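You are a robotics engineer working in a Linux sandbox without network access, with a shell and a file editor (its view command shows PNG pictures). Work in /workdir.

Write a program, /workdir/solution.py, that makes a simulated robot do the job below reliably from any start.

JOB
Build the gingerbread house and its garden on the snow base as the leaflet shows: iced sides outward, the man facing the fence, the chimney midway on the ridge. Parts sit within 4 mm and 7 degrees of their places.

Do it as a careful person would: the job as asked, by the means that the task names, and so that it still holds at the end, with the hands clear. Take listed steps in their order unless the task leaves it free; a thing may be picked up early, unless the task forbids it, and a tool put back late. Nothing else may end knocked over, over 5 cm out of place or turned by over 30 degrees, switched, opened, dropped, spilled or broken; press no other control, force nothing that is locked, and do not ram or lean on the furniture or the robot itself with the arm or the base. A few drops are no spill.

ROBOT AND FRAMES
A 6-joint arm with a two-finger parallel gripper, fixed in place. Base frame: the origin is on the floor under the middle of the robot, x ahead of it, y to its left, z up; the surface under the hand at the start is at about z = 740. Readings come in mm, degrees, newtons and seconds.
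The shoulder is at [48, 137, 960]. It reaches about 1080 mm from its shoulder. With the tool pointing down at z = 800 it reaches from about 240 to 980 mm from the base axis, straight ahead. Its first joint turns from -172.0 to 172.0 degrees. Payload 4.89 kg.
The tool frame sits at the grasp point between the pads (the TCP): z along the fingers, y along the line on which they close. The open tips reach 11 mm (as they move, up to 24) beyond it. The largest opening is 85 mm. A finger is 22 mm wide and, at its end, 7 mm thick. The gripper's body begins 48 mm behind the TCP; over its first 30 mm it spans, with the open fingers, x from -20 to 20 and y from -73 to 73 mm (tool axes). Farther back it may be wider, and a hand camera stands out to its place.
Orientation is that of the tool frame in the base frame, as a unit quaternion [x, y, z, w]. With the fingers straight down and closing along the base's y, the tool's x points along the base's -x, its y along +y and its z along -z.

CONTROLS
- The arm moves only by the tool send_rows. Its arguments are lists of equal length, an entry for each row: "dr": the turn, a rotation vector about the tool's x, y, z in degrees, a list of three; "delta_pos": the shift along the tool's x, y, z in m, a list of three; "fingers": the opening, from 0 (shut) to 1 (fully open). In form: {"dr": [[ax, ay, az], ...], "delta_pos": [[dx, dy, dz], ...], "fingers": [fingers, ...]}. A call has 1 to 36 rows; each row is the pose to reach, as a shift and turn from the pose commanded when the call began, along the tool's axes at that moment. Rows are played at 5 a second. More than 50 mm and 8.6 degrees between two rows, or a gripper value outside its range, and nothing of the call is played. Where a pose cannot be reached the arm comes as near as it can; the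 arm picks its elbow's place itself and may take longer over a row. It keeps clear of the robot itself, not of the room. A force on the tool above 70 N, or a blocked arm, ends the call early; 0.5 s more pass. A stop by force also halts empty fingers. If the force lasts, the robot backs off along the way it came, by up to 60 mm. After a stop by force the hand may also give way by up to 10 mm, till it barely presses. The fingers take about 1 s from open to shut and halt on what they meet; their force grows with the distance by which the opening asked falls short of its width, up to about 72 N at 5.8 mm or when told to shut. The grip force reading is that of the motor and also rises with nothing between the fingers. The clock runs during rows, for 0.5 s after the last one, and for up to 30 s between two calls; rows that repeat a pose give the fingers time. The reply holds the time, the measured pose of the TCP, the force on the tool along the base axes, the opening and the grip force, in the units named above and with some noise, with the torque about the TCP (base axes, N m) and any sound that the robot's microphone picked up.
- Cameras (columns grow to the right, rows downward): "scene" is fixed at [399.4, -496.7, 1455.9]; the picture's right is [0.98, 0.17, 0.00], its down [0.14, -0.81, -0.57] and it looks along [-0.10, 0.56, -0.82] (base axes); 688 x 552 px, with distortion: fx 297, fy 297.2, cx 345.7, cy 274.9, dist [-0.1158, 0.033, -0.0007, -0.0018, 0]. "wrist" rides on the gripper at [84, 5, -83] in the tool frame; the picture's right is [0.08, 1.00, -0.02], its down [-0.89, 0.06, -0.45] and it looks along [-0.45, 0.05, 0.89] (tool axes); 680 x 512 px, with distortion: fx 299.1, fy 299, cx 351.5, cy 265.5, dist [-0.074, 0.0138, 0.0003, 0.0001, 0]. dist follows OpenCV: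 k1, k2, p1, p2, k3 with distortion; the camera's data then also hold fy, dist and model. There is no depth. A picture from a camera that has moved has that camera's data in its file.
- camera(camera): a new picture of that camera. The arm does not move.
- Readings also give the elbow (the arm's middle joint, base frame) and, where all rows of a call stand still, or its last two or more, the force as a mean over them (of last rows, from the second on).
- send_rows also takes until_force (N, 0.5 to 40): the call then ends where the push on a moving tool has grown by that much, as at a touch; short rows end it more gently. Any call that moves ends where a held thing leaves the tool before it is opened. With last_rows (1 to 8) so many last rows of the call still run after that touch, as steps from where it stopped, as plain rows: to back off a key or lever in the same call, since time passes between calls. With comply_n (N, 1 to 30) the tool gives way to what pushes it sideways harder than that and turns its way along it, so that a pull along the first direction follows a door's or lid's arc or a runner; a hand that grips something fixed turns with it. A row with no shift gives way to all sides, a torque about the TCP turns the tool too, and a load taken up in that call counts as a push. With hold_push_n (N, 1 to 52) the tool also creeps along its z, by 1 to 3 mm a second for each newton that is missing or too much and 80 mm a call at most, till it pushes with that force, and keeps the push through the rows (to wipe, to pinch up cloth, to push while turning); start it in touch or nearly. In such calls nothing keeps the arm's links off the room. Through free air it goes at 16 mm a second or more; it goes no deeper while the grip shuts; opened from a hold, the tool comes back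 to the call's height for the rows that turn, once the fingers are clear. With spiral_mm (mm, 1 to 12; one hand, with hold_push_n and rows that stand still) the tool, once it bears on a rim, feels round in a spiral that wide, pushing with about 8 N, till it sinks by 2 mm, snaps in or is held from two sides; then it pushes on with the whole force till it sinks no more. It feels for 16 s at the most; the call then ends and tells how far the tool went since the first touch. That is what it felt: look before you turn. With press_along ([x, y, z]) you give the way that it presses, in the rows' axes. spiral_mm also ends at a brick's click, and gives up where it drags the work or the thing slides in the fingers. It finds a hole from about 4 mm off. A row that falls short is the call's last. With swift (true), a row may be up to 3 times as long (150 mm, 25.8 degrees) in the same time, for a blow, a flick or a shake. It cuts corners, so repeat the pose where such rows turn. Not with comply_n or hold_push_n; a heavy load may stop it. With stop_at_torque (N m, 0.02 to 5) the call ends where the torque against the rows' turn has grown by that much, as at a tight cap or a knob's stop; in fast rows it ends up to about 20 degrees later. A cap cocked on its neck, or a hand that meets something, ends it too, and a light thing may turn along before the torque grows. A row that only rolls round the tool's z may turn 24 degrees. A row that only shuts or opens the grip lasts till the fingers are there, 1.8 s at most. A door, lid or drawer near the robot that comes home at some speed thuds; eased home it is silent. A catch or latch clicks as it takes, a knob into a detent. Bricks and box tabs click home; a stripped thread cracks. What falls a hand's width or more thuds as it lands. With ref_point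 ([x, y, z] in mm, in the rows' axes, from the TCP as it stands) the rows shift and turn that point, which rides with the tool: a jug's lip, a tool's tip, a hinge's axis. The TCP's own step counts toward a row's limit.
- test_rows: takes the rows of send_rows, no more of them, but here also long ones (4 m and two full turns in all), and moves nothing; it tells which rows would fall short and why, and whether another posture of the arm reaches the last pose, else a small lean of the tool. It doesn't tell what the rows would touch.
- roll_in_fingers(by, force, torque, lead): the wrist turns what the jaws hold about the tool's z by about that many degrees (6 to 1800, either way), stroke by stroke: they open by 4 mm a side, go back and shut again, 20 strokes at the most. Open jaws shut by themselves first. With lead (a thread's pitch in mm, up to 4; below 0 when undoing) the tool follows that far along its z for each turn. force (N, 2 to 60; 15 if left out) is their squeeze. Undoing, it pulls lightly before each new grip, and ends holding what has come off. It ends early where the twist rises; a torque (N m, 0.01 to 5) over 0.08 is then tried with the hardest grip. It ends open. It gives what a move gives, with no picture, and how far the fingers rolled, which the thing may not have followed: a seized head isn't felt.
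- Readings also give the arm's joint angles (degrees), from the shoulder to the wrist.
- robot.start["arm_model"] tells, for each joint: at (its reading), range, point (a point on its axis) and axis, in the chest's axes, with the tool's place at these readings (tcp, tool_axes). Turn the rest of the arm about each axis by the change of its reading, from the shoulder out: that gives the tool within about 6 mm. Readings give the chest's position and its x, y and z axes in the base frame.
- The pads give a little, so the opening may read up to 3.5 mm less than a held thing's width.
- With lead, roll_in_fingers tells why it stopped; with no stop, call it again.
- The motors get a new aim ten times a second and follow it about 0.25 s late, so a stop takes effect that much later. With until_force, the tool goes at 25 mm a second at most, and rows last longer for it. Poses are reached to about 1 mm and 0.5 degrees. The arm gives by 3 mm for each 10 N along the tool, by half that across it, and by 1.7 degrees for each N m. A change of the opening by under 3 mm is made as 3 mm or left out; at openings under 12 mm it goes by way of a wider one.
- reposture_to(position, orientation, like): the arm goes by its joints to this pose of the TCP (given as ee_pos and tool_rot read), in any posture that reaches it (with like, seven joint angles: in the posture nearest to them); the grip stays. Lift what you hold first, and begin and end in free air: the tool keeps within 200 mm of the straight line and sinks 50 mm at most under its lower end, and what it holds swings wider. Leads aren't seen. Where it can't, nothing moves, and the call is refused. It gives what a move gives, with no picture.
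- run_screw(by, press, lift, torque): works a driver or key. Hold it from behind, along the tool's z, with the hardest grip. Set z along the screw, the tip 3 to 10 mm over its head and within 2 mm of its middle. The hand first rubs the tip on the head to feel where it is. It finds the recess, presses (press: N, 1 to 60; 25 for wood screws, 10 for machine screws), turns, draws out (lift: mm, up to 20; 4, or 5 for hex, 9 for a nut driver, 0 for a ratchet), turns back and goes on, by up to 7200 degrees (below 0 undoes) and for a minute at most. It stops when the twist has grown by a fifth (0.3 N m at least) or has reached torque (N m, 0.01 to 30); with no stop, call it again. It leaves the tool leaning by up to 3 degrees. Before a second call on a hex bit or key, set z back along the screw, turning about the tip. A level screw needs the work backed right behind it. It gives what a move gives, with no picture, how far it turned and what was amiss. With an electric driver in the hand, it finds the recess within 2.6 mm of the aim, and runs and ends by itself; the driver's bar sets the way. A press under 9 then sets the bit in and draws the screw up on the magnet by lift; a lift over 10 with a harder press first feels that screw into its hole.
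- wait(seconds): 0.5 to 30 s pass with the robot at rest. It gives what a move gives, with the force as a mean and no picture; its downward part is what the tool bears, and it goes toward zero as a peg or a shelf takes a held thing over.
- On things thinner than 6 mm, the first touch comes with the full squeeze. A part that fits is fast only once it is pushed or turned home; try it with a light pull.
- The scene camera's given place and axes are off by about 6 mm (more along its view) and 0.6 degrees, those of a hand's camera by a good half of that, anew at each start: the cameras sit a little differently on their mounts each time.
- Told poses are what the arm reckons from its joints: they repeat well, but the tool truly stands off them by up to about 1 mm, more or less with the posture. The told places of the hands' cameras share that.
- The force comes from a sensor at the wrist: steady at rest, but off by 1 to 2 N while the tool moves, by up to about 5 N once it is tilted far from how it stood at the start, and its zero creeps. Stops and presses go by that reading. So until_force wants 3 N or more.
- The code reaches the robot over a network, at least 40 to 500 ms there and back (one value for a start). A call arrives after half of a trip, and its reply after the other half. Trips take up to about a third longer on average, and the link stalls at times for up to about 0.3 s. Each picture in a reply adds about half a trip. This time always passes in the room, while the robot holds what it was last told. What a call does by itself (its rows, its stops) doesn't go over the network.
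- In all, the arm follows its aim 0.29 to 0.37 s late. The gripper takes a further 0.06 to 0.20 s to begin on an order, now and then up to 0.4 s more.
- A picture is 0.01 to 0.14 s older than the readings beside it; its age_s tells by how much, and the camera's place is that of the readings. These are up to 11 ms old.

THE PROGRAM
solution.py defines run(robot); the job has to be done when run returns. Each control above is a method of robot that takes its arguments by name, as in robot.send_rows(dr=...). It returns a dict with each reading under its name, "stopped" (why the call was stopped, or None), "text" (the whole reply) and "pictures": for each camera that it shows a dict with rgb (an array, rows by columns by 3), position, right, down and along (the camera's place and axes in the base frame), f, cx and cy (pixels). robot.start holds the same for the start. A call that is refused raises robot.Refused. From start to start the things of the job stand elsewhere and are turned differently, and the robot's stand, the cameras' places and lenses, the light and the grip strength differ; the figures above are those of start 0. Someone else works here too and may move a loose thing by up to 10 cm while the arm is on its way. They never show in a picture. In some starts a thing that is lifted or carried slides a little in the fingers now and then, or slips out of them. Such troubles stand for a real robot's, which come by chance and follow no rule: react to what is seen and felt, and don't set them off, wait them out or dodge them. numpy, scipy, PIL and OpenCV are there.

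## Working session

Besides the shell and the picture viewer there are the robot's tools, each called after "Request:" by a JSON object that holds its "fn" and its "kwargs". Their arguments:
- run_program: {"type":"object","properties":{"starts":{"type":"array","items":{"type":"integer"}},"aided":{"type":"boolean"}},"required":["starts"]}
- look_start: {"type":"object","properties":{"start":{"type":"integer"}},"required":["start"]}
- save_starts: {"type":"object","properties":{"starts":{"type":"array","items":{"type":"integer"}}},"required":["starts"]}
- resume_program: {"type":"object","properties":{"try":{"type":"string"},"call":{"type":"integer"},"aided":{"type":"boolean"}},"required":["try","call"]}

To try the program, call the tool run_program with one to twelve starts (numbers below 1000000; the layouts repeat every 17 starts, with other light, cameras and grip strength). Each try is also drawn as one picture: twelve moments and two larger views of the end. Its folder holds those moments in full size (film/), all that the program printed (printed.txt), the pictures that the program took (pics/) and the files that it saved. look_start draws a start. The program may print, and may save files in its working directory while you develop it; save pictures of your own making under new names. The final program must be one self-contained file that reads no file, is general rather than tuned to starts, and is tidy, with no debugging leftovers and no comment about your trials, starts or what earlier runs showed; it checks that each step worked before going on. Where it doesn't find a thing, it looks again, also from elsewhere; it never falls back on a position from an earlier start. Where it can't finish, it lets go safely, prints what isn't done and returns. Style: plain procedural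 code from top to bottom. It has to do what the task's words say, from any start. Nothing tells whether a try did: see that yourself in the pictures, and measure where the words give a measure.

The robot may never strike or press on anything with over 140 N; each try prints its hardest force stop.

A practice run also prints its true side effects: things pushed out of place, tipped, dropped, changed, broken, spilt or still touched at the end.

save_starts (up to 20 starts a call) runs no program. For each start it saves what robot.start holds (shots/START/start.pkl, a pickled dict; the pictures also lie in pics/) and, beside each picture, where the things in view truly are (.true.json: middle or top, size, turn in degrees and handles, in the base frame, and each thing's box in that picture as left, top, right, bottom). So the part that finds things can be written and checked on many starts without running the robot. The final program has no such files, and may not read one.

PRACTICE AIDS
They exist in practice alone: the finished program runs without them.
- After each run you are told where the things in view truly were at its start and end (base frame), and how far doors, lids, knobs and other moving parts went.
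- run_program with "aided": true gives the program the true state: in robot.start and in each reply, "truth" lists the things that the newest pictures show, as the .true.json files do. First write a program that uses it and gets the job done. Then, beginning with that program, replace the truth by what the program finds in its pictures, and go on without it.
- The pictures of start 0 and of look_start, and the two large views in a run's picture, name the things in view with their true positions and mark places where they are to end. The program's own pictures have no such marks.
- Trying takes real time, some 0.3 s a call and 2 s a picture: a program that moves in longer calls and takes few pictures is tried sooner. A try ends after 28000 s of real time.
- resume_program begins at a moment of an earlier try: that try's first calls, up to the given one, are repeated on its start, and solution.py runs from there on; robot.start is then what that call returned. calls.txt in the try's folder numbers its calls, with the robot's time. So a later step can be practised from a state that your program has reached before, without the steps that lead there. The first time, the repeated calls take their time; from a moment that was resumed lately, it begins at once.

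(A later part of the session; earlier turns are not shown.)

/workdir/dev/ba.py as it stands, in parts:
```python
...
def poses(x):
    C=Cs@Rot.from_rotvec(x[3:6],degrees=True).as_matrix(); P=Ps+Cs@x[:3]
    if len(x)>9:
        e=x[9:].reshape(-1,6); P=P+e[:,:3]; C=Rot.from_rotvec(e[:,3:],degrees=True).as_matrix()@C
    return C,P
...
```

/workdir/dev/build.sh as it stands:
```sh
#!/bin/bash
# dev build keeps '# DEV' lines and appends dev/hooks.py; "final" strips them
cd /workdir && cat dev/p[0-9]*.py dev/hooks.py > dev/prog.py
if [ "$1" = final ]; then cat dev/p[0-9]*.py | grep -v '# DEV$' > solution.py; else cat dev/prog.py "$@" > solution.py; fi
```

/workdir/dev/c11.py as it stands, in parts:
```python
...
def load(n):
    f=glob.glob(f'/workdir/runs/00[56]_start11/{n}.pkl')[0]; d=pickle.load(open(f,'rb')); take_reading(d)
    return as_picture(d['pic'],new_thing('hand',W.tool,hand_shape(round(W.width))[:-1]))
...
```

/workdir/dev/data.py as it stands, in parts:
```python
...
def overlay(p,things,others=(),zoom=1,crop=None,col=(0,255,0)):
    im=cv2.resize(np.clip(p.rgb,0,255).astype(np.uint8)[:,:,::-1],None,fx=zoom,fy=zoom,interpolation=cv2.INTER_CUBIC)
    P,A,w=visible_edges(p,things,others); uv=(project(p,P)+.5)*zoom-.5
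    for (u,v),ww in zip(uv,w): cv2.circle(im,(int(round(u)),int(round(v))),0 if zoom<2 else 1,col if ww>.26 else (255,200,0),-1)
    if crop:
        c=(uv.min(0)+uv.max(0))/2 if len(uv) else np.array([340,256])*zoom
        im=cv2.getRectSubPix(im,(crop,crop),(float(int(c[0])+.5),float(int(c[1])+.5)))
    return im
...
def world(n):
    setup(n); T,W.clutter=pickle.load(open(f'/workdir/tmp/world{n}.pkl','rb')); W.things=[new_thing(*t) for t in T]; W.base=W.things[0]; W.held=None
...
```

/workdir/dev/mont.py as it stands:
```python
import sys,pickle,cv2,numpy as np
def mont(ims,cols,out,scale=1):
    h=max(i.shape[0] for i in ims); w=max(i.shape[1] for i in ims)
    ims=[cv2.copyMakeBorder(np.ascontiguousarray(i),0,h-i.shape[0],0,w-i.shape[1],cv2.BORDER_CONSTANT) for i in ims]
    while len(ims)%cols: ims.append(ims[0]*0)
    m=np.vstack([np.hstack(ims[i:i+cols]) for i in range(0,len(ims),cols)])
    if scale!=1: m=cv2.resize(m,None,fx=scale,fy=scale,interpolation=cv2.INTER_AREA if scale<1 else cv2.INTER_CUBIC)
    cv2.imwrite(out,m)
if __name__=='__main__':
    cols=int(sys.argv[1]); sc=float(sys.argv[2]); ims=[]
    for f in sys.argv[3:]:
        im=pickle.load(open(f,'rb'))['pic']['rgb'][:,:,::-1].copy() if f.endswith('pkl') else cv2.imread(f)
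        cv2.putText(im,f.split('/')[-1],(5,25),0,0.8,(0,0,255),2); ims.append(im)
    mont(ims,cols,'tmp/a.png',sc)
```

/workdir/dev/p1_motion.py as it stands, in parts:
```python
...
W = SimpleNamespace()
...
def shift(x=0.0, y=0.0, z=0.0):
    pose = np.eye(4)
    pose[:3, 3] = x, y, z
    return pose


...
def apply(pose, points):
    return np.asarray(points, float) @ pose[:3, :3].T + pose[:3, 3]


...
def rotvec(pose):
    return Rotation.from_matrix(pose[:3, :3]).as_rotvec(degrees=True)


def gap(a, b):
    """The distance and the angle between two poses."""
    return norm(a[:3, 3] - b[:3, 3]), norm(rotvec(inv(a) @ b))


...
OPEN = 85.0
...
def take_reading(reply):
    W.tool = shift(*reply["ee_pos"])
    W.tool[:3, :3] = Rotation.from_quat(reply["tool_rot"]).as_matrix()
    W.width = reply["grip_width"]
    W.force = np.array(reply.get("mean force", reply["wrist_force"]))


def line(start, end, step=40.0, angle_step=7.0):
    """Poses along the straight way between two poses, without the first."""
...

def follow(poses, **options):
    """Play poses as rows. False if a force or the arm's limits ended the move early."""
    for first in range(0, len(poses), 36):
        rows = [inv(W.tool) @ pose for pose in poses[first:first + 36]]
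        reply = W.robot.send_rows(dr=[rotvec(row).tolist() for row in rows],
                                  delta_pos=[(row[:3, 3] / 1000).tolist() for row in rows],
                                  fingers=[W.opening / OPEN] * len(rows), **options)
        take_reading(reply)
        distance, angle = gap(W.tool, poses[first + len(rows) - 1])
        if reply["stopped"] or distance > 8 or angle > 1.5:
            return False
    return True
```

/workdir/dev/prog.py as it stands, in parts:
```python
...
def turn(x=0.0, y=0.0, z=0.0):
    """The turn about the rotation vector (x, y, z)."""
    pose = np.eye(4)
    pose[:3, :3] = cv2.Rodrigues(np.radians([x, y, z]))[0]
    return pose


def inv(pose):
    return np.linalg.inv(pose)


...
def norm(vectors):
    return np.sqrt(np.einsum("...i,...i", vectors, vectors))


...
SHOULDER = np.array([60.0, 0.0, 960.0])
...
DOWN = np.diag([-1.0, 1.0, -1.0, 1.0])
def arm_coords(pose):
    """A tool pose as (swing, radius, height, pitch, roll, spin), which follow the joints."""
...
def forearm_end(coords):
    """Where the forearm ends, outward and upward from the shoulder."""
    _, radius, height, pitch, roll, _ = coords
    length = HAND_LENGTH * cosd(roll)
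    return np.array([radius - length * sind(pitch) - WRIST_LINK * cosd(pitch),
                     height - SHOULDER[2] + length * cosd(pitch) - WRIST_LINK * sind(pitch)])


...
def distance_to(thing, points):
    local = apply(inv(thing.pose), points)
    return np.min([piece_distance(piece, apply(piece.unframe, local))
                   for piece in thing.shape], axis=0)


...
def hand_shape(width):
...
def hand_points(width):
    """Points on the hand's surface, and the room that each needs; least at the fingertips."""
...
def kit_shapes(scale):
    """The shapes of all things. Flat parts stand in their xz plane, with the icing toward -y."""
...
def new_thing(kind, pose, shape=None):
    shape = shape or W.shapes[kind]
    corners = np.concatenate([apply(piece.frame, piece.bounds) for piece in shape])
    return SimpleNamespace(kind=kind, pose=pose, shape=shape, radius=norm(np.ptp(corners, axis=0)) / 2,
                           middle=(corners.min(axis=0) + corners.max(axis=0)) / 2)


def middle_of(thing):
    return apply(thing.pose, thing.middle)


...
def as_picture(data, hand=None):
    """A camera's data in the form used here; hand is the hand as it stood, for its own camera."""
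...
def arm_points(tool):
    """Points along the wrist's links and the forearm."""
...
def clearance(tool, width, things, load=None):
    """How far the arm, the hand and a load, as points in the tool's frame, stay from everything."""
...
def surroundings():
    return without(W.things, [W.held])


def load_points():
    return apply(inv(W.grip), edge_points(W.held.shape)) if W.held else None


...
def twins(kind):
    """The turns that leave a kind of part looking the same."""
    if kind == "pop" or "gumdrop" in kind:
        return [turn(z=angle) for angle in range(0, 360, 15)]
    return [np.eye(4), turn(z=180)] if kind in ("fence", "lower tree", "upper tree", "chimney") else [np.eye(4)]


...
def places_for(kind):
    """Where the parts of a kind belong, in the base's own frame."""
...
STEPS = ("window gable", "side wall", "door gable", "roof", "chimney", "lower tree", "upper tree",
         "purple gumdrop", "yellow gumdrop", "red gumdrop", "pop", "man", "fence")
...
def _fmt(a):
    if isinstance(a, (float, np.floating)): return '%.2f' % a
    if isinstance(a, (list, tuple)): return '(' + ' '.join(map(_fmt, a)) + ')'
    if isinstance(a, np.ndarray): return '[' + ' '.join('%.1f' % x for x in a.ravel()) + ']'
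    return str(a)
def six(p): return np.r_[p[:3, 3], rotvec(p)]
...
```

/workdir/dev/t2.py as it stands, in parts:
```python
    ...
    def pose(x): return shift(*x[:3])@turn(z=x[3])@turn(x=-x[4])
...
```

```bash
cd /workdir/dev && cat > t14.py <<'E'
from data import *
o=pickle.load(open('/workdir/runs/013_start210/servo.pkl','rb'))
T0=o[0][1]
for tag,c,m,j,t in o:
    if tag in('y-','z-','rx-','away'): continue
    print(tag,prog._fmt(six(inv(T0)@c)) if 0 else '',' '.join('%5.1f'%x for x in six(inv(c)@m)),'|',*[j[i] for i in (0,1,3,4,5,6)])
E
python t14.py
```

```text
down    0.2   0.5  -0.1  -0.1   0.1  -0.0 | -49.2 -10.8 128.2 117.3 90.1 -49.2
x+    0.0   0.6  -0.2   0.0   0.0  -0.0 | -49.2 -10.8 128.2 117.3 90.1 -49.2
x+   -0.2   0.6  -0.2   0.0   0.0  -0.0 | -49.2 -10.8 128.2 117.3 90.1 -49.2
x+    0.5  -0.0  -0.2  -0.1   0.0  -0.0 | -49.3 -10.9 128.3 117.3 90.1 -49.4
x+    0.3  -0.0  -0.2   0.0   0.0  -0.0 | -49.3 -10.9 128.3 117.3 90.1 -49.4
x+    0.1  -0.0  -0.2   0.0   0.0  -0.0 | -49.3 -10.9 128.3 117.3 90.1 -49.4
x+   -0.1  -0.0  -0.2   0.0   0.0  -0.0 | -49.3 -10.9 128.3 117.3 90.1 -49.4
x+   -0.3  -0.0  -0.2   0.0   0.0  -0.0 | -49.3 -10.9 128.3 117.3 90.1 -49.4
x+   -0.5  -0.0  -0.2   0.0   0.0  -0.0 | -49.3 -10.9 128.3 117.3 90.1 -49.4
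x+    0.0  -0.5  -0.2   0.0   0.0  -0.0 | -49.5 -11.0 128.4 117.3 90.1 -49.5
x+   -0.2  -0.5  -0.2   0.0   0.0  -0.0 | -49.5 -11.0 128.4 117.3 90.1 -49.5
x+   -0.4  -0.5  -0.2   0.0   0.0  -0.0 | -49.5 -11.0 128.4 117.3 90.1 -49.5
x+   -0.1   0.6  -0.4   0.0   0.0  -0.0 | -49.4 -11.2 128.5 117.3 90.1 -49.5
x-    0.1   0.6  -0.3   0.0   0.0  -0.0 | -49.4 -11.2 128.5 117.3 90.1 -49.5
x-    0.3   0.6  -0.3   0.0   0.0  -0.0 | -49.4 -11.2 128.5 117.3 90.1 -49.5
x-    0.5   0.6  -0.4   0.0   0.0  -0.0 | -49.4 -11.2 128.5 117.3 90.1 -49.5
x-    0.3  -0.4  -0.4   0.0   0.0  -0.0 | -49.5 -11.0 128.4 117.3 90.1 -49.5
x-    0.5  -0.4  -0.3   0.0   0.0  -0.0 | -49.5 -11.0 128.4 117.3 90.1 -49.5
x-   -0.2  -0.0  -0.6   0.0   0.0  -0.0 | -49.3 -10.9 128.3 117.3 90.2 -49.4
x-    0.0   0.1  -0.6   0.0   0.0  -0.0 | -49.3 -10.9 128.3 117.3 90.1 -49.4
x-    0.2   0.1  -0.6   0.0   0.0  -0.0 | -49.3 -10.9 128.3 117.3 90.1 -49.4
x-    0.4   0.1  -0.6   0.0   0.0  -0.0 | -49.3 -10.9 128.3 117.3 90.1 -49.4
x-    0.6   0.1  -0.6   0.0   0.0  -0.0 | -49.3 -10.9 128.3 117.3 90.1 -49.4
x-    0.8   0.1  -0.6   0.0   0.0  -0.0 | -49.3 -10.9 128.3 117.3 90.1 -49.4
x-   -0.1   0.6  -0.4   0.0   0.0  -0.0 | -49.2 -10.8 128.2 117.3 90.2 -49.2
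y+   -0.1   0.4  -0.4   0.0   0.0  -0.0 | -49.2 -10.8 128.2 117.3 90.1 -49.2
y+   -0.1   0.2  -0.4   0.0   0.0  -0.0 | -49.2 -10.8 128.2 117.3 90.1 -49.2
y+   -0.1  -0.0  -0.4   0.0   0.0  -0.0 | -49.2 -10.8 128.2 117.3 90.1 -49.2
y+   -0.1  -0.2  -0.4   0.0   0.0  -0.0 | -49.2 -10.8 128.2 117.3 90.1 -49.2
y+   -0.1  -0.4  -0.4   0.0   0.0  -0.0 | -49.2 -10.8 128.2 117.3 90.1 -49.2
y+    0.0  -0.6  -0.4   0.0   0.0  -0.0 | -49.2 -10.8 128.2 117.3 90.1 -49.2
y+    0.5   0.1  -0.3   0.0   0.0  -0.0 | -49.1 -11.0 128.3 117.3 90.1 -49.2
y+    0.5  -0.2  -0.3   0.0   0.0  -0.0 | -49.1 -11.0 128.3 117.3 90.1 -49.2
y+   -0.4  -0.1  -0.5   0.0   0.0  -0.0 | -49.0 -10.9 128.3 117.3 90.2 -49.0
y+   -0.4  -0.3  -0.5   0.0   0.0  -0.0 | -49.0 -10.9 128.3 117.3 90.1 -49.0
y+   -0.3  -0.5  -0.4   0.0   0.0  -0.0 | -49.0 -10.9 128.3 117.3 90.1 -49.0
y+    0.0   0.4  -0.3   0.0   0.0  -0.0 | -49.0 -11.0 128.4 117.3 90.1 -49.0
z+    0.3   0.4  -0.7   0.0   0.0  -0.0 | -49.2 -10.8 128.2 117.3 90.1 -49.2
z+    0.1   0.3   0.2   0.0   0.0  -0.0 | -49.2 -10.8 128.3 117.5 90.1 -49.2
z+    0.1   0.3  -0.1   0.0   0.0  -0.0 | -49.2 -10.8 128.3 117.5 90.1 -49.2
z+    0.1   0.3  -0.3   0.0   0.0  -0.0 | -49.2 -10.8 128.3 117.5 90.1 -49.2
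z+    0.1   0.3  -0.4   0.0   0.0  -0.0 | -49.2 -10.8 128.3 117.5 90.1 -49.2
z+    0.1   0.3  -0.7   0.0   0.0  -0.0 | -49.2 -10.8 128.3 117.5 90.1 -49.2
z+   -0.1   0.4   0.3   0.0   0.0  -0.0 | -49.2 -10.7 128.4 117.7 90.1 -49.2
z+   -0.1   0.4  -0.0   0.0   0.0  -0.0 | -49.2 -10.7 128.4 117.7 90.1 -49.2
z+    0.0   0.4  -0.1   0.0   0.0  -0.0 | -49.2 -10.7 128.4 117.7 90.1 -49.2
z+   -0.1   0.4  -0.4   0.0   0.0  -0.0 | -49.2 -10.7 128.4 117.7 90.1 -49.2
z+    0.1   0.5   0.4   0.0   0.0  -0.0 | -49.2 -10.6 128.5 117.9 90.1 -49.2
z+    0.0   0.5   0.1   0.0   0.0  -0.0 | -49.2 -10.6 128.5 117.9 90.1 -49.2
ry+    0.0   0.6   0.7   0.0  -0.1   0.0 | -49.2 -10.8 128.3 117.5 90.1 -49.2
ry+    0.0   0.6   0.7   0.0  -0.2   0.0 | -49.2 -10.8 128.3 117.5 90.1 -49.2
ry+    0.0   0.6   0.7   0.0  -0.3  -0.0 | -49.2 -10.8 128.3 117.5 90.1 -49.2
ry+    0.0   0.8  -0.4   0.2   0.1   0.0 | -48.8 -10.7 128.1 117.2 90.6 -48.9
ry+   -0.1   0.8  -0.4   0.2  -0.0   0.0 | -48.8 -10.7 128.1 117.2 90.6 -48.9
ry+   -0.1   0.8  -0.4   0.2  -0.1   0.0 | -48.8 -10.7 128.1 117.2 90.6 -48.9
ry+   -0.1   0.7  -0.4  -0.2  -0.0  -0.0 | -48.9 -10.4 127.7 116.7 90.5 -49.0
ry+   -0.1   0.7  -0.4  -0.2  -0.1  -0.0 | -48.9 -10.4 127.7 116.7 90.5 -49.0
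ry+   -0.1   0.7  -0.4  -0.2  -0.2  -0.0 | -48.9 -10.4 127.7 116.7 90.5 -49.0
ry+   -0.2   0.8  -0.4   0.0   0.1  -0.0 | -48.6 -10.3 127.6 116.6 91.0 -48.6
ry+   -0.2   0.7  -0.4   0.0   0.0  -0.0 | -48.6 -10.2 127.6 116.6 91.0 -48.6
ry+   -0.2   0.7  -0.4   0.0  -0.1  -0.0 | -48.6 -10.3 127.6 116.6 91.0 -48.6
ry-   -0.2   0.8  -0.4   0.0   0.0  -0.0 | -48.6 -10.3 127.6 116.6 91.0 -48.6
ry-   -0.2   0.7  -0.4   0.0   0.1  -0.0 | -48.6 -10.3 127.6 116.6 91.0 -48.6
ry-   -0.2   0.7  -0.4   0.0   0.2  -0.0 | -48.6 -10.3 127.6 116.6 91.0 -48.6
ry-   -0.2   0.7  -0.4   0.0   0.3  -0.0 | -48.6 -10.3 127.6 116.6 91.0 -48.6
ry-   -0.1   0.2   0.4  -0.2  -0.0  -0.0 | -49.0 -10.4 127.8 116.8 90.5 -49.0
ry-   -0.2   0.3   0.4  -0.2   0.1  -0.0 | -48.9 -10.4 127.8 116.8 90.5 -49.0
ry-   -0.2   0.3   0.4  -0.2   0.2  -0.0 | -48.9 -10.4 127.8 116.8 90.5 -49.0
ry-   -0.2   0.3   0.4  -0.2   0.3  -0.0 | -48.9 -10.4 127.8 116.8 90.5 -49.0
ry-   -0.1   0.3   0.4   0.2   0.2   0.0 | -48.9 -10.6 128.1 117.4 90.6 -48.9
ry-   -0.1   0.3   0.4   0.0  -0.2   0.0 | -49.2 -10.8 128.3 117.5 90.1 -49.2
ry-    0.0   0.3   0.4  -0.0  -0.1   0.0 | -49.2 -10.8 128.3 117.5 90.2 -49.2
ry-    0.0   0.3   0.4  -0.0   0.0   0.0 | -49.2 -10.8 128.3 117.5 90.2 -49.2
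rx+    0.0   0.3   0.4  -0.1   0.0  -0.0 | -49.2 -10.8 128.3 117.5 90.2 -49.2
rx+    0.0   0.3   0.4  -0.2   0.0  -0.0 | -49.2 -10.8 128.3 117.5 90.2 -49.2
rx+    0.0   0.3   0.4  -0.3   0.0  -0.0 | -49.2 -10.8 128.3 117.5 90.2 -49.2
rx+    0.1   0.4   0.4  -0.1  -0.2   0.0 | -49.1 -11.0 128.6 118.1 90.3 -49.2
rx+    0.0   0.4   0.4  -0.2  -0.2   0.0 | -49.1 -11.0 128.6 118.1 90.3 -49.2
rx+    0.0   0.4   0.4  -0.3  -0.2   0.0 | -49.1 -11.0 128.6 118.1 90.3 -49.2
rx+   -0.1   0.4   0.3  -0.0   0.2  -0.0 | -48.8 -10.8 128.5 118.0 90.8 -48.8
rx+   -0.1   0.4   0.4  -0.1   0.2  -0.0 | -48.8 -10.8 128.5 118.0 90.8 -48.8
rx+   -0.1   0.4   0.4  -0.2   0.2  -0.0 | -48.8 -10.8 128.5 118.0 90.8 -48.8
rx+    0.0   0.6   0.4   0.0   0.0   0.0 | -48.7 -11.1 128.8 118.5 90.9 -48.8
rx+    0.0   0.5   0.4  -0.1   0.0   0.0 | -48.7 -11.1 128.8 118.5 90.9 -48.8
rx+    0.0   0.5   0.4  -0.2   0.0   0.0 | -48.7 -11.1 128.8 118.5 90.9 -48.8
back    0.1   0.1   0.4   0.0   0.0  -0.0 | -49.2 -10.8 128.3 117.5 90.2 -49.2
back   -0.1   0.2   0.1  -0.1   0.1  -0.1 | -49.2 -10.7 128.2 117.4 90.2 -49.2
back   -0.5  -0.0  -0.1   0.2   0.0   0.0 | -49.1 -10.8 128.3 117.6 90.3 -49.1
back   -0.1  -0.4   0.0  -0.2   0.0  -0.0 | -49.3 -10.7 128.2 117.3 90.0 -49.3
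back   -0.1   0.4  -0.0  -0.2   0.2  -0.0 | -49.2 -10.7 128.1 117.2 90.1 -49.2
back   -0.3   0.1  -0.0  -0.2   0.0  -0.0 | -49.2 -10.7 128.2 117.3 90.0 -49.2
back    0.1   0.3  -0.1   0.0  -0.2   0.0 | -49.3 -10.9 128.4 117.6 90.0 -49.3
back    0.5  -0.2  -0.1   0.2   0.2  -0.1 | -49.1 -10.8 128.3 117.5 90.4 -49.2
back    0.1  -0.1   0.4  -0.1   0.1  -0.0 | -49.3 -10.7 128.2 117.4 90.1 -49.3
back    0.4  -0.3   0.5   0.1   0.1   0.1 | -49.2 -10.8 128.3 117.6 90.3 -49.1
back    0.2  -0.2   0.1   0.1   0.2   0.2 | -49.1 -10.7 128.2 117.5 90.3 -49.0
back    0.3   0.2   0.4  -0.0   0.2   0.2 | -49.1 -10.7 128.2 117.4 90.3 -49.0
z3    0.2   0.1   0.3  -0.0   0.2   0.2 | -49.1 -10.5 128.6 118.0 90.3 -49.0
z3    0.5   0.6   0.5  -0.0   0.2   0.2 | -49.1 -10.2 128.9 118.5 90.3 -49.0
z3    0.4   0.5  -0.3  -0.0   0.2   0.2 | -49.1 -10.1 129.2 119.0 90.3 -49.0
z3    0.3   0.1   0.0  -0.0   0.2   0.2 | -49.1 -9.8 129.5 119.6 90.3 -49.0
z3    0.2   0.3  -0.1  -0.0   0.2   0.2 | -49.1 -9.5 129.7 120.1 90.3 -49.0
z3    0.3   0.4   0.3  -0.0   0.2   0.2 | -49.1 -9.2 130.1 120.7 90.3 -49.0
z3    0.1   0.2   0.3  -0.0   0.2   0.2 | -49.1 -9.0 130.4 121.3 90.3 -49.0
z3    0.3   0.2   0.6  -0.0   0.2   0.2 | -49.1 -8.7 130.7 121.9 90.3 -49.0
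z3    0.5   0.3   0.6  -0.0   0.2   0.2 | -49.2 -8.4 131.0 122.5 90.3 -49.0
z3    0.2   0.0  -0.2  -0.0   0.2   0.2 | -49.2 -8.1 131.2 123.0 90.3 -49.0
```

```bash
cd /workdir
python - <<'E'
import re
p='dev/p1_motion.py'; s=open(p).read()
a=s.index('def follow(')
s=s[:a]+'''def track_aim(aim):
    """Keep W.aim, the pose that the robot was last told, in line with the readings since its last stop.

    A single reading stands up to a millimetre off that pose; many of them tell it better.
    """
    if not W.track or gap(aim, W.track[-1][0])[0] > 3:
        W.track = W.track[-11:] + [(aim, W.tool)]
    star = 110 * np.r_[np.eye(3), -np.eye(3)]
    aimed, read = (np.concatenate([apply(pose, star) for pose in poses]) for poses in zip(*W.track))
    fix = shift(*read.mean(axis=0))
    fix[:3, :3] = Rotation.align_vectors(read - read.mean(axis=0), aimed - aimed.mean(axis=0))[0].as_matrix()
    fix = fix @ shift(*-aimed.mean(axis=0))
    W.aim, W.track = fix @ aim, [(fix @ pose, reading) for pose, reading in W.track]


def follow(poses, **options):
    """Play poses as rows. False if a force or the arm's limits ended the move early."""
    for first in range(0, len(poses), 36):
        some = poses[first:first + 36]
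        rows = [inv(W.aim) @ pose for pose in some]
        reply = W.robot.send_rows(dr=[rotvec(row).tolist() for row in rows],
                                  delta_pos=[(row[:3, 3] / 1000).tolist() for row in rows],
                                  fingers=[W.opening / OPEN] * len(rows), **options)
        take_reading(reply)
        distance, angle = gap(W.tool, some[-1])
        if reply["stopped"] or "hold_push_n" in options or distance > 2 or angle > 0.8:
            W.track = []
        track_aim(some[-1])
        if reply["stopped"] or distance > 8 or angle > 1.5:
            return False
    return True
'''
open(p,'w').write(s)
E
cat > dev/x6.py <<'E'

BASE=np.array([[-0.9968287184705398, 0.07957704464211628, 0.0, 606.2344463284179], [-0.07957704464211628, -0.9968287184705396, 0.0, 214.03147438011013], [0.0, 0.0, 1.0, 734.595354067497], [0.0, 0.0, 0.0, 1.0]]); GRIP=np.array([[-1.0, 0.0, 0.0, 0.0], [0.0, 1.0, 0.0, 2.220446049250313e-15], [0.0, 0.0, -1.0, 61.427193999688015], [0.0, 0.0, 0.0, 1.0]]); W.scale=1.0201998333246671

def run(robot):
    last={}
    class R:
        def send_rows(s,**k):
            r=robot.send_rows(**k); last['r']=r; return r
    W.robot=R(); take_reading(robot.start); W.opening=6.12-2.5; W.track=[]; track_aim(W.tool)
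    place=min([BASE@p@t for p in places_for('lower tree') for t in twins('lower tree')],key=lambda p:sum(gap(p@GRIP,W.tool)))
    rel=lambda: _fmt(six(inv(place)@W.tool@inv(GRIP))[:3])
    go=lambda T,step=15,**o: follow(line(W.aim,T,step),**o)
    first=set()
    for name,opt,offs in (('uf12',dict(until_force=12),((0,0),(0,-1),(0,-2),(0,1),(0,2),(0,3),(-1,0.5),(-2,0.5),(2,0.5),(3,0.5))),
                          ('c1',dict(until_force=12,comply_n=1),((0,-1),(0,-1.7),(0,2.5),(-2,0.5))),
                          ('push',{},((0,-1),(0,-2),(0,2.5),(-2,0.5))),
                          ('sp',None,((0,-1),(0,-2.5),(3,3),(-3,0)))):
        for x,y in offs:
            aim=place@shift(x,y)@GRIP
            h=(W.tool[2,3]-aim[2,3]); go(shift(z=max(2,14-h))@W.aim); go(shift(z=22)@aim); go(shift(z=13)@aim); a=rel(); t0=last['r']['t']
            if name=='push': follow(line(W.aim,shift(z=5.5)@aim,2.5)+[shift(z=5.5)@aim]*3)
            elif opt: go(shift(z=-6)@aim,2.5,**opt)
            else: follow([W.aim]*5,hold_push_n=10,spiral_mm=4)
            r=last['r']
            print(name,a,rel(),_fmt(W.force),np.round(r['ft_torque'],2).tolist(),'%.1fs'%(r['t']-t0),[(q,r[q]) for q in r if q not in robot.start and 'force' not in q and 'allow' not in q] if name=='sp' or name not in first else '',r['stopped'] if name=='sp' or name not in first else ''); first.add(name)
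E
dev/build.sh dev/x6.py
```

```text
(no output)
```

Request:
{"fn": "resume_program", "kwargs": {"try": "011_start210", "call": 354, "aided": true}}

```text
start 210: the program ran to its end; ended at 681 s after 88 calls; force stops 0; side effects: house trunk1 is still touched; picture: runs/014_start210/film.png
truly, at the start (base frame, mm): snow base middle [607.0, 214.0, 743.0], turned -175.0 degrees; window gable middle [812.0, 446.0, 799.0], turned 83.0 degrees; door gable middle [774.0, 451.0, 799.0], turned 83.0 degrees; side wall middle [736.0, 456.0, 774.0], turned 83.0 degrees; roof panel middle [584.0, 457.0, 746.0], turned -92.0 degrees; lower tree half middle [775.0, -57.0, 775.0], turned 87.0 degrees; upper tree half middle [771.0, -148.0, 774.0], turned -93.0 degrees; biscuit fence middle [698.0, -53.0, 761.0], turned 87.0 degrees; cake pop middle [578.0, 36.0, 742.0], turned -118.0 degrees; side wall middle [697.0, 461.0, 774.0], turned 83.0 degrees; roof panel middle [583.0, -67.0, 746.0], turned -94.0 degrees; lower tree half middle [737.0, -55.0, 775.0], turned 87.0 degrees; upper tree half middle [733.0, -147.0, 774.0], turned -93.0 degrees; biscuit fence middle [659.0, -52.0, 761.0], turned 87.0 degrees; cake pop middle [347.0, 101.0, 742.0], turned 4.0 degrees; gingerbread man middle [694.0, -145.0, 776.0], turned 87.0 degrees
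truly, at the end (base frame, mm): snow base middle [606.0, 213.0, 743.0], turned -176.0 degrees; window gable middle [614.0, 109.0, 801.0], turned 4.0 degrees; door gable middle [605.0, 220.0, 801.0], turned -176.0 degrees; side wall middle [558.0, 161.0, 776.0], turned -86.0 degrees; roof panel middle [650.0, 168.0, 841.0], turned 94.0 degrees; lower tree half middle [775.0, -57.0, 775.0], turned 87.0 degrees; upper tree half middle [771.0, -148.0, 774.0], turned -93.0 degrees; biscuit fence middle [698.0, -53.0, 761.0], turned 87.0 degrees; cake pop middle [578.0, 36.0, 742.0], turned -118.0 degrees; roof panel middle [569.0, 162.0, 841.0], turned -86.0 degrees; lower tree half middle [500.0, 157.0, 777.0], turned -176.0 degrees; upper tree half middle [733.0, -147.0, 774.0], turned -93.0 degrees; biscuit fence middle [659.0, -52.0, 761.0], turned 87.0 degrees; cake pop middle [347.0, 101.0, 742.0], turned 4.0 degrees; gingerbread man middle [694.0, -145.0, 776.0], turned 88.0 degrees; biscuit chimney middle [610.0, 164.0, 880.0], turned 4.0 degrees
s  
uf12 [-0.7 0.1 13.0] [0.2 0.2 -2.5] [1.7 -0.7 9.9] [-0.01, -0.03, 0.06] 2.2s  
uf12 [-1.8 0.9 12.9] [-0.5 0.6 -2.2] [2.3 -0.9 10.2] [-0.05, 0.01, 0.04] 2.3s  
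uf12 [2.9 0.3 13.1] [2.9 0.4 9.8] [-0.1 0.2 0.2] [0.0, -0.08, 0.03] 1.6s  
uf12 [2.7 0.4 13.5] [2.4 0.7 9.8] [-0.4 0.4 0.6] [-0.03, -0.08, 0.05] 1.5s  
c1 [-0.4 -1.3 12.8] [-0.2 -0.7 8.0] [0.4 0.8 -0.1] [0.02, 0.04, 0.04] 1.5s [('stopped in row 5', "the force on the tool changed by as much as was asked; the commanded pose now lies on the row's line, as far along as the tool got")] stopped in row 5: the force on the tool changed by as much as was asked; the commanded pose now lies on the row's line, as far along as the tool got
c1 [-0.0 -0.9 13.0] [-0.4 -0.6 7.9] [-0.3 -0.3 -0.8] [0.08, -0.02, 0.04] 1.6s  
c1 [1.0 2.5 13.0] [0.9 2.0 9.4] [0.1 0.4 0.4] [-0.03, -0.05, 0.06] 1.5s  
c1 [-1.7 1.0 13.4] [-0.8 0.2 -2.5] [-0.8 -0.2 9.6] [-0.02, 0.24, 0.04] 2.4s  
push [0.1 -1.1 13.1] [-0.2 -0.4 7.2] [-1.7 0.6 5.0] [0.04, 0.07, 0.05] 2.0s [] None
push [0.0 -1.8 12.8] [-0.1 -0.4 5.4] [-0.9 2.0 5.4] [0.26, 0.04, 0.02] 1.8s  
push [-0.2 2.4 13.1] [-0.0 2.1 9.3] [-2.1 0.3 10.6] [-0.04, 0.04, 0.05] 2.1s  
push [-2.0 0.5 13.2] [-1.2 -0.1 7.3] [0.9 0.5 3.1] [-0.05, -0.07, 0.04] 2.1s  
sp [0.4 -1.2 12.5] [-0.3 0.1 -3.4] [-0.7 0.5 6.8] [0.04, 0.12, 0.07] 18.7s [('the tool went since the first touch', [0.2, 0.4, -0.5])] None
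sp [0.1 -3.0 13.1] [-0.5 -0.6 -3.9] [-0.4 0.1 5.7] [-0.04, -0.03, 0.04] 4.9s [('the tool went since the first touch', [-0.9, 2.2, -12.4]), ('stopped in row 5', 'it sank and bears again, or is held from two sides; the commanded pose is now the measured one')] stopped in row 5: it sank and bears again, or is held from two sides; the commanded pose is now the measured one
sp [3.3 2.4 13.1] [0.2 -0.4 -3.9] [-0.1 -0.3 6.1] [-0.04, -0.02, 0.04] 6.5s [('the tool went since the first touch', [-3.0, -2.5, -12.4]), ('stopped in row 5', 'it sank and bears again, or is held from two sides; the commanded pose is now the measured one')] stopped in row 5: it sank and bears again, or is held from two sides; the commanded pose is now the measured one
sp [-3.1 -0.2 13.4] [-0.1 0.5 -4.0] [0.8 0.5 5.7] [-0.03, 0.0, 0.05] 4.9s [('the tool went since the first touch', [2.2, 0.6, -12.2]), ('stopped in row 5', 'it sank and bears again, or is held from two sides; the commanded pose is now the measured one')] stopped in row 5: it sank and bears again, or is held from two sides; the commanded pose is now the measured one
```

```bash
cd /workdir && head -8 runs/014_start210/printed.txt | cut -c1-330
```

```text
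uf12 [0.1 -0.2 13.5] [0.7 -0.1 -2.2] [-1.4 0.2 10.6] [0.0, 0.14, 0.01] 2.5s [] None
uf12 [0.3 -1.7 13.5] [0.8 -0.6 -2.4] [1.2 2.0 10.5] [0.05, 0.01, 0.04] 2.3s  
uf12 [0.6 -1.7 13.1] [0.6 -1.0 8.7] [0.0 0.6 -1.3] [0.04, -0.04, 0.01] 1.6s  
uf12 [-0.3 0.5 13.4] [0.1 0.0 -2.4] [-1.4 -0.5 7.7] [0.05, 0.07, 0.02] 2.3s  
uf12 [0.7 2.3 13.6] [0.7 2.0 9.8] [0.4 -0.2 1.3] [0.05, 0.04, 0.06] 1.6s  
uf12 [-0.5 3.8 13.5] [-0.0 2.9 9.8] [0.0 -0.7 0.6] [0.11, -0.07, 0.03] 1.5s  
uf12 [-0.7 0.1 13.0] [0.2 0.2 -2.5] [1.7 -0.7 9.9] [-0.01, -0.03, 0.06] 2.2s  
uf12 [-1.8 0.9 12.9] [-0.5 0.6 -2.2] [2.3 -0.9 10.2] [-0.05, 0.01, 0.04] 2.3s  
```

```bash
cd /workdir
ls runs/009_start212 runs/009_start212/pics | head -20; cd dev; python - <<'E'
from data import *
for n in range(204,213):
    world(n); print(n,n%17,round(W.scale,2),six(W.base.pose)[[0,1,2,5]],'r',round(norm(W.base.pose[:2,3]-SHOULDER[:2])))
    print('   ',[(t.kind[:9],int(norm(middle_of(t)[:2]-SHOULDER[:2]))) for t in W.things[1:] if t.kind not in('side wall','fence','gable','lower tree','upper tree','man','window gable','door gable')])
E
```

```text
runs/009_start212:
calls.txt
film
film.png
pics
printed.txt
solution.py
stereo.pkl

runs/009_start212/pics:
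000_scene.json
000_scene.png
000_wrist.json
000_wrist.png
002_wrist.json
002_wrist.png
005_wrist.json
005_wrist.png
007_wrist.json
007_wrist.png
204 0 0.93 [ 648.79  362.14  740.71 -161.9 ] r 691
    [('leaflet', 961), ('leaflet', 1069), ('wall rack', 960), ('figure ra', 725), ('roof', 559), ('chimney', 902), ('pop', 510), ('red gumdr', 772), ('yellow gu', 402), ('purple gu', 522), ('roof', 771), ('pop', 702)]
205 1 0.94 [623.39 296.31 730.86 -89.51] r 637
    [('leaflet', 924), ('leaflet', 982), ('leaflet', 1116), ('wall rack', 847), ('figure ra', 664), ('roof', 660), ('chimney', 947), ('pop', 811), ('red gumdr', 381), ('yellow gu', 431), ('purple gu', 585), ('roof', 506), ('pop', 426)]
206 2 1.05 [585.05 345.16 740.73 -69.83] r 628
    [('leaflet', 921), ('leaflet', 1024), ('wall rack', 892), ('figure ra', 657), ('roof', 788), ('chimney', 781), ('pop', 489), ('red gumdr', 850), ('yellow gu', 797), ('purple gu', 658), ('roof', 367), ('pop', 509)]
207 3 0.96 [635.39 327.99 741.71 -51.89] r 662
    [('leaflet', 922), ('wall rack', 753), ('figure ra', 817), ('roof', 552), ('chimney', 855), ('pop', 775), ('red gumdr', 501), ('yellow gu', 681), ('purple gu', 827), ('roof', 682), ('pop', 648)]
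208 4 1.04 [720.49 234.9  736.87 -86.25] r 701
    [('leaflet', 1005), ('leaflet', 1191), ('wall rack', 933), ('figure ra', 770), ('roof', 769), ('chimney', 955), ('pop', 823), ('red gumdr', 608), ('yellow gu', 908), ('purple gu', 900), ('roof', 612), ('pop', 455)]
209 5 1.06 [685.91 307.43 740.93 -93.02] r 697
    [('leaflet', 948), ('leaflet', 965), ('wall rack', 893), ('figure ra', 659), ('roof', 409), ('chimney', 760), ('pop', 689), ('red gumdr', 515), ('yellow gu', 571), ('purple gu', 364), ('roof', 950), ('pop', 750)]
210 6 1.02 [ 606.23  213.97  734.53 -175.43] r 587
    [('leaflet', 925), ('leaflet', 1049), ('wall rack', 829), ('figure ra', 662), ('roof', 694), ('chimney', 534), ('pop', 303), ('red gumdr', 806), ('yellow gu', 505), ('purple gu', 328), ('roof', 526), ('pop', 518)]
211 7 1.0 [617.83 459.1  739.32 -98.98] r 722
    [('leaflet', 963), ('leaflet', 973), ('wall rack', 967), ('figure ra', 667), ('roof', 690), ('chimney', 877), ('pop', 604), ('red gumdr', 500), ('yellow gu', 696), ('purple gu', 598), ('roof', 481), ('pop', 505)]
212 8 1.04 [ 773.48 -388.89  740.49 -132.62] r 813
    [('leaflet', 1068), ('leaflet', 1228), ('wall rack', 932), ('figure ra', 854), ('roof', 620), ('chimney', 821), ('pop', 643), ('red gumdr', 557), ('yellow gu', 581), ('purple gu', 778), ('roof', 688), ('pop', 574)]
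```

View /workdir/runs/009_start212/pics/000_scene.png

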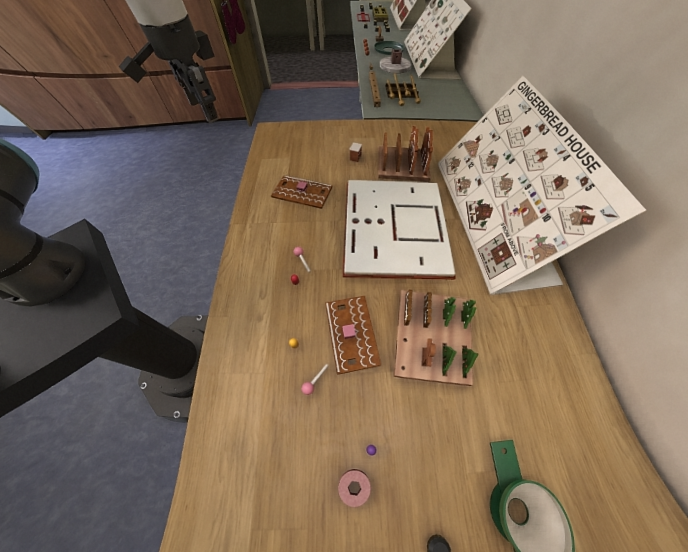

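View /workdir/runs/011_start210/film.png

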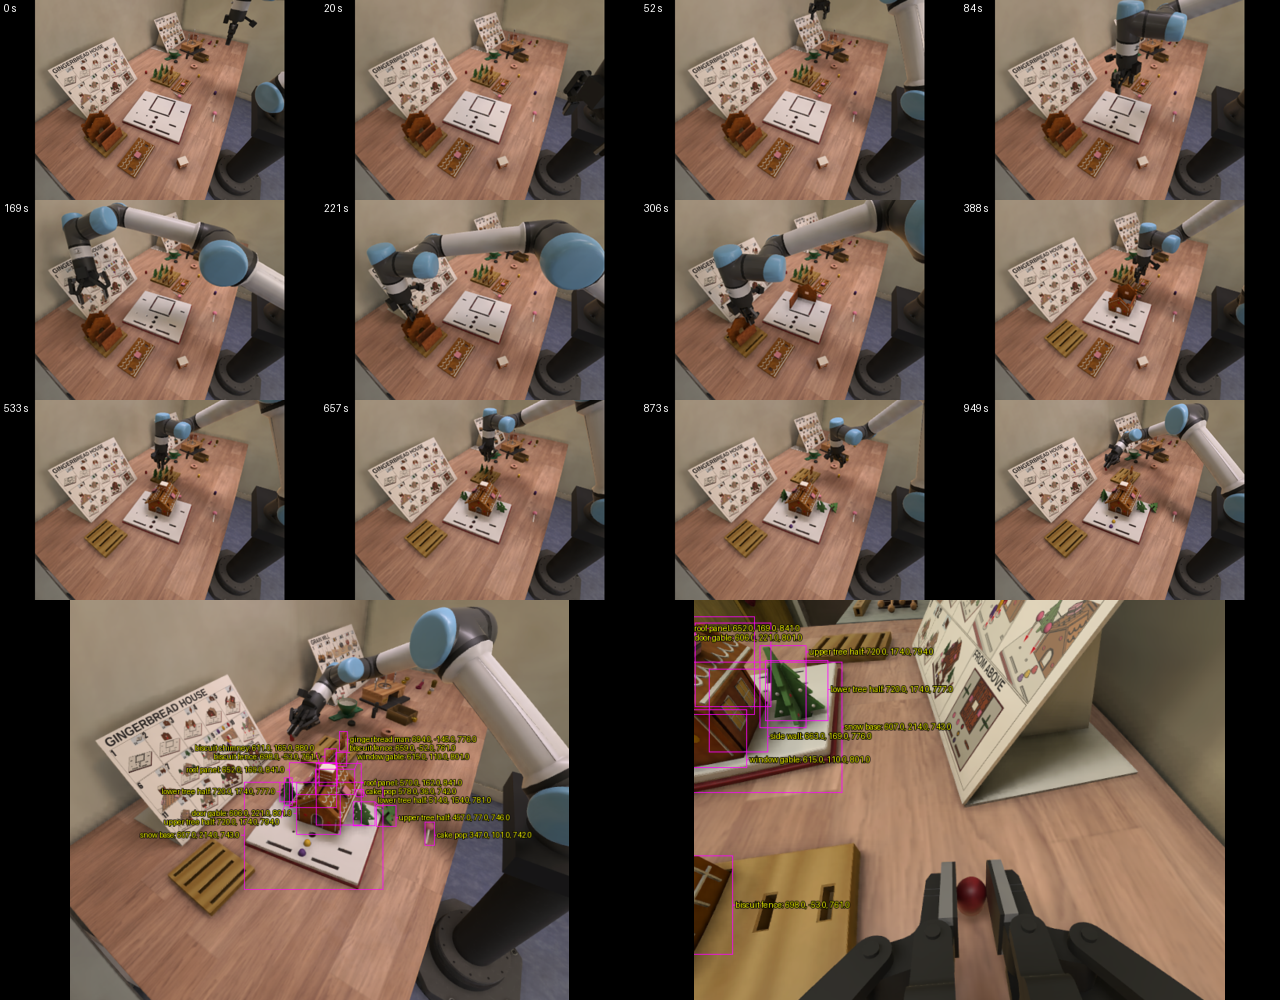

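```bash
cd /workdir/dev && ./build.sh && cat > t15.py <<'E'
from data import *
def why(tool,width,things):
    pts,room=hand_points(round(width)); P=apply(tool,pts); L=arm_points(tool); out=[]
    for t in things:
        d=distance_to(t,P)-room; e=distance_to(t,L)-68
        if d.min()<3: out.append((t.kind,'hand',round(d.min(),1),pts[d.argmin()].round().tolist()))
        if e.min()<3: out.append((t.kind,'arm',round(e.min(),1),int(e.argmin())))
    c=arm_coords(tool); return 'stretch %.0f'%norm(forearm_end(c)),c[3:].round().tolist(),out
if __name__=='__main__':
  world(212); W.built=[W.base]
  for kind in STEPS:
    for p in places_for(kind):
        end=W.base.pose@p
        if kind in('window gable','lower tree','upper tree'):
            for z in {'window gable':(80,),'lower tree':(36,60),'upper tree':(55,)}[kind]:
              for sd in (0,180):
                tool=end@shift(z=z*W.scale+24.7)@turn(z=sd)@DOWN
                print(kind,z,*why(tool,14,W.built+[t for t in W.things if t.kind=='leaflet']))
        W.built.append(new_thing(kind,end))
  for t in W.things:
    if t.kind=='leaflet': print(six(inv(W.base.pose)@t.pose),t.shape[0].bounds)
E
python t15.py
```

```text
window gable 80 stretch 818 [0.0, 0.0, -86.0] []
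window gable 80 stretch 818 [0.0, 0.0, 94.0] []
lower tree 36 stretch 789 [0.0, 0.0, 102.0] []
lower tree 36 stretch 789 [0.0, 0.0, -78.0] [('chimney', 'hand', np.float64(-0.9), [91.0, 4.0, -86.0])]
lower tree 60 stretch 792 [0.0, 0.0, 102.0] []
lower tree 60 stretch 792 [0.0, 0.0, -78.0] []
lower tree 36 stretch 737 [0.0, 0.0, 87.0] [('chimney', 'hand', np.float64(-1.1), [90.0, -10.0, -100.0])]
lower tree 36 stretch 737 [0.0, 0.0, -93.0] []
lower tree 60 stretch 741 [0.0, 0.0, 87.0] []
lower tree 60 stretch 741 [0.0, 0.0, -93.0] []
upper tree 55 stretch 794 [0.0, 0.0, 12.0] [('lower tree', 'hand', np.float64(0.6), [-1.0, -7.0, 25.0])]
upper tree 55 stretch 794 [0.0, 0.0, -168.0] [('lower tree', 'hand', np.float64(0.6), [-1.0, -7.0, 25.0])]
upper tree 55 stretch 743 [0.0, 0.0, -3.0] [('lower tree', 'hand', np.float64(0.6), [-1.0, -7.0, 25.0])]
upper tree 55 stretch 743 [0.0, 0.0, 177.0] [('lower tree', 'hand', np.float64(0.6), [-1.0, -7.0, 25.0])]
[137.25 187.07   0.     0.     0.    95.62] [[  -4.    0. -405.]
 [ 170.  300.   65.]]
[171.95 204.92   0.     0.     0.    93.62] [[ -4.   0. 445.]
 [170. 300. 665.]]
```

```bash
cd /workdir && tail -9 runs/011_start210/log.txt | cut -c1-330; cd dev; cat > t16.py <<'E'
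from data import *
from t15 import why
S=pickle.load(open('/workdir/runs/011_start210/state.pkl','rb'))
def load(S,i):
    for k,v in S['W'].items(): setattr(W,k,v)
    W.shapes=kit_shapes(W.scale); st=S['states'][i]; L=list(S['leaflets'])
    W.things=[new_thing(k,p,L.pop(0) if k=='leaflet' else None) for k,p,h,b in st['things']]
    W.held=next((t for t,x in zip(W.things,st['things']) if x[2]),None); W.built=[t for t,x in zip(W.things,st['things']) if x[3]]; W.base=W.things[0]; W.tool=st['tool']; W.grip=st['grip']
load(S,-1)
print(why(W.tool,16,surroundings()), clearance(W.tool,16,surroundings(),load_points()))
E
python t16.py
```

```text
c588 p122 t906 REPLY stopped in row 8: the force on the tool changed by as much as was asked; the commanded pose now lies on the row's line, as far along as the tool got {'stopped in row 8': "the force on the tool changed by as much as was asked; the commanded pose now lies on the row's line, as far along as the tool got"} [0.3 
c588 p122 t906 insert (0 0) False -0.55 [0.3 0.0 -1.6] [0.0 0.0 -0.6 -0.0 0.4 0.3]
c594 p124 t913 check yellow gumdrop 0.77 0.46 [-0.1 -0.0 0.3 -0.3 -0.4 -0.0]
c594 p124 t913 placed yellow gumdrop [-0.7 -0.2 0.1 -0.3 0.0 0.3]
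c594 p124 t913 == red gumdrop 13.13 [5.8 0.0 22.5] [-30.0 54.7 54.7] [-53.4 -33.0 -22.0]
c599 p126 t937 check red gumdrop 0.83 0.83 [0.4 0.3 -0.3 -0.0 -0.0 0.6]
c609 p126 t947 gripped 16.31 15.70 [0.7 0.2 3.6] [1.0 -0.6 -0.0 -0.1 -0.2 -0.1]
c611 p127 t949 in hand 0.75 0.44 [-2.2 -0.2 1.7 0.1 0.3 0.1] 15.70
c611 p127 t949 TROUBLE the arm's way is blocked
('stretch 723', [-31.0, 54.0, 53.0], []) 25.0
```

```bash
cd /workdir/dev && cat >> data.py <<'E'
import json,os
def load_try(name):
    d=glob.glob(f'/workdir/runs/{name}*')[0]; S=pickle.load(open(d+'/state.pkl','rb')); S['dir']=d
    S['files']=sorted(glob.glob(d+'/pics/*.png'),key=lambda f:int(os.path.basename(f).split('_')[0]))[-len(S['pics']):]
    for k,v in S['W'].items(): setattr(W,k,v)
    W.shapes=kit_shapes(W.scale); return S
def load_state(S,i):
    st=S['states'][i]; L=list(S['leaflets'])
    W.things=[new_thing(k,p,L.pop(0) if k=='leaflet' else None) for k,p,h,b in st['things']]
    W.held=next((t for t,x in zip(W.things,st['things']) if x[2]),None); W.built=[t for t,x in zip(W.things,st['things']) if x[3]]; W.base=W.things[0]; W.tool=W.aim=st['tool']; W.grip=st['grip']
    return st
def pic(S,n):
    "picture pN of the log (1-based)"
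    m=S['pics'][n-1]; d=dict(m['pic'],rgb=cv2.imread(S['files'][n-1])[:,:,::-1])
    return as_picture(d,new_thing('hand',m['tool'],hand_shape(round(m['width']))[:-1]) if m['cam']=='wrist' else None)
def states(S,word): return [i for i,s in enumerate(S['states']) if word in s['text']]
E
cat mont.py; cat > t17.py <<'E'
from data import *
S=load_try('011'); ims=[]
for i in states(S,'in hand')[1::2]:
    st=load_state(S,i); p=pic(S,st['pics'])
    ims.append(overlay(p,[W.held],zoom=2)[330:1024,500:880])
cv2.imwrite('/workdir/tmp/a.png',np.vstack([np.hstack([ims[k] for k in r]) for r in ((0,1,2,4),(6,7,9,11))]))
E
python t17.py
```

```text
import sys,pickle,cv2,numpy as np
def mont(ims,cols,out,scale=1):
    h=max(i.shape[0] for i in ims); w=max(i.shape[1] for i in ims)
    ims=[cv2.copyMakeBorder(np.ascontiguousarray(i),0,h-i.shape[0],0,w-i.shape[1],cv2.BORDER_CONSTANT) for i in ims]
    while len(ims)%cols: ims.append(ims[0]*0)
    m=np.vstack([np.hstack(ims[i:i+cols]) for i in range(0,len(ims),cols)])
    if scale!=1: m=cv2.resize(m,None,fx=scale,fy=scale,interpolation=cv2.INTER_AREA if scale<1 else cv2.INTER_CUBIC)
    cv2.imwrite(out,m)
if __name__=='__main__':
    cols=int(sys.argv[1]); sc=float(sys.argv[2]); ims=[]
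    for f in sys.argv[3:]:
        im=pickle.load(open(f,'rb'))['pic']['rgb'][:,:,::-1].copy() if f.endswith('pkl') else cv2.imread(f)
        cv2.putText(im,f.split('/')[-1],(5,25),0,0.8,(0,0,255),2); ims.append(im)
    mont(ims,cols,'tmp/a.png',sc)
```

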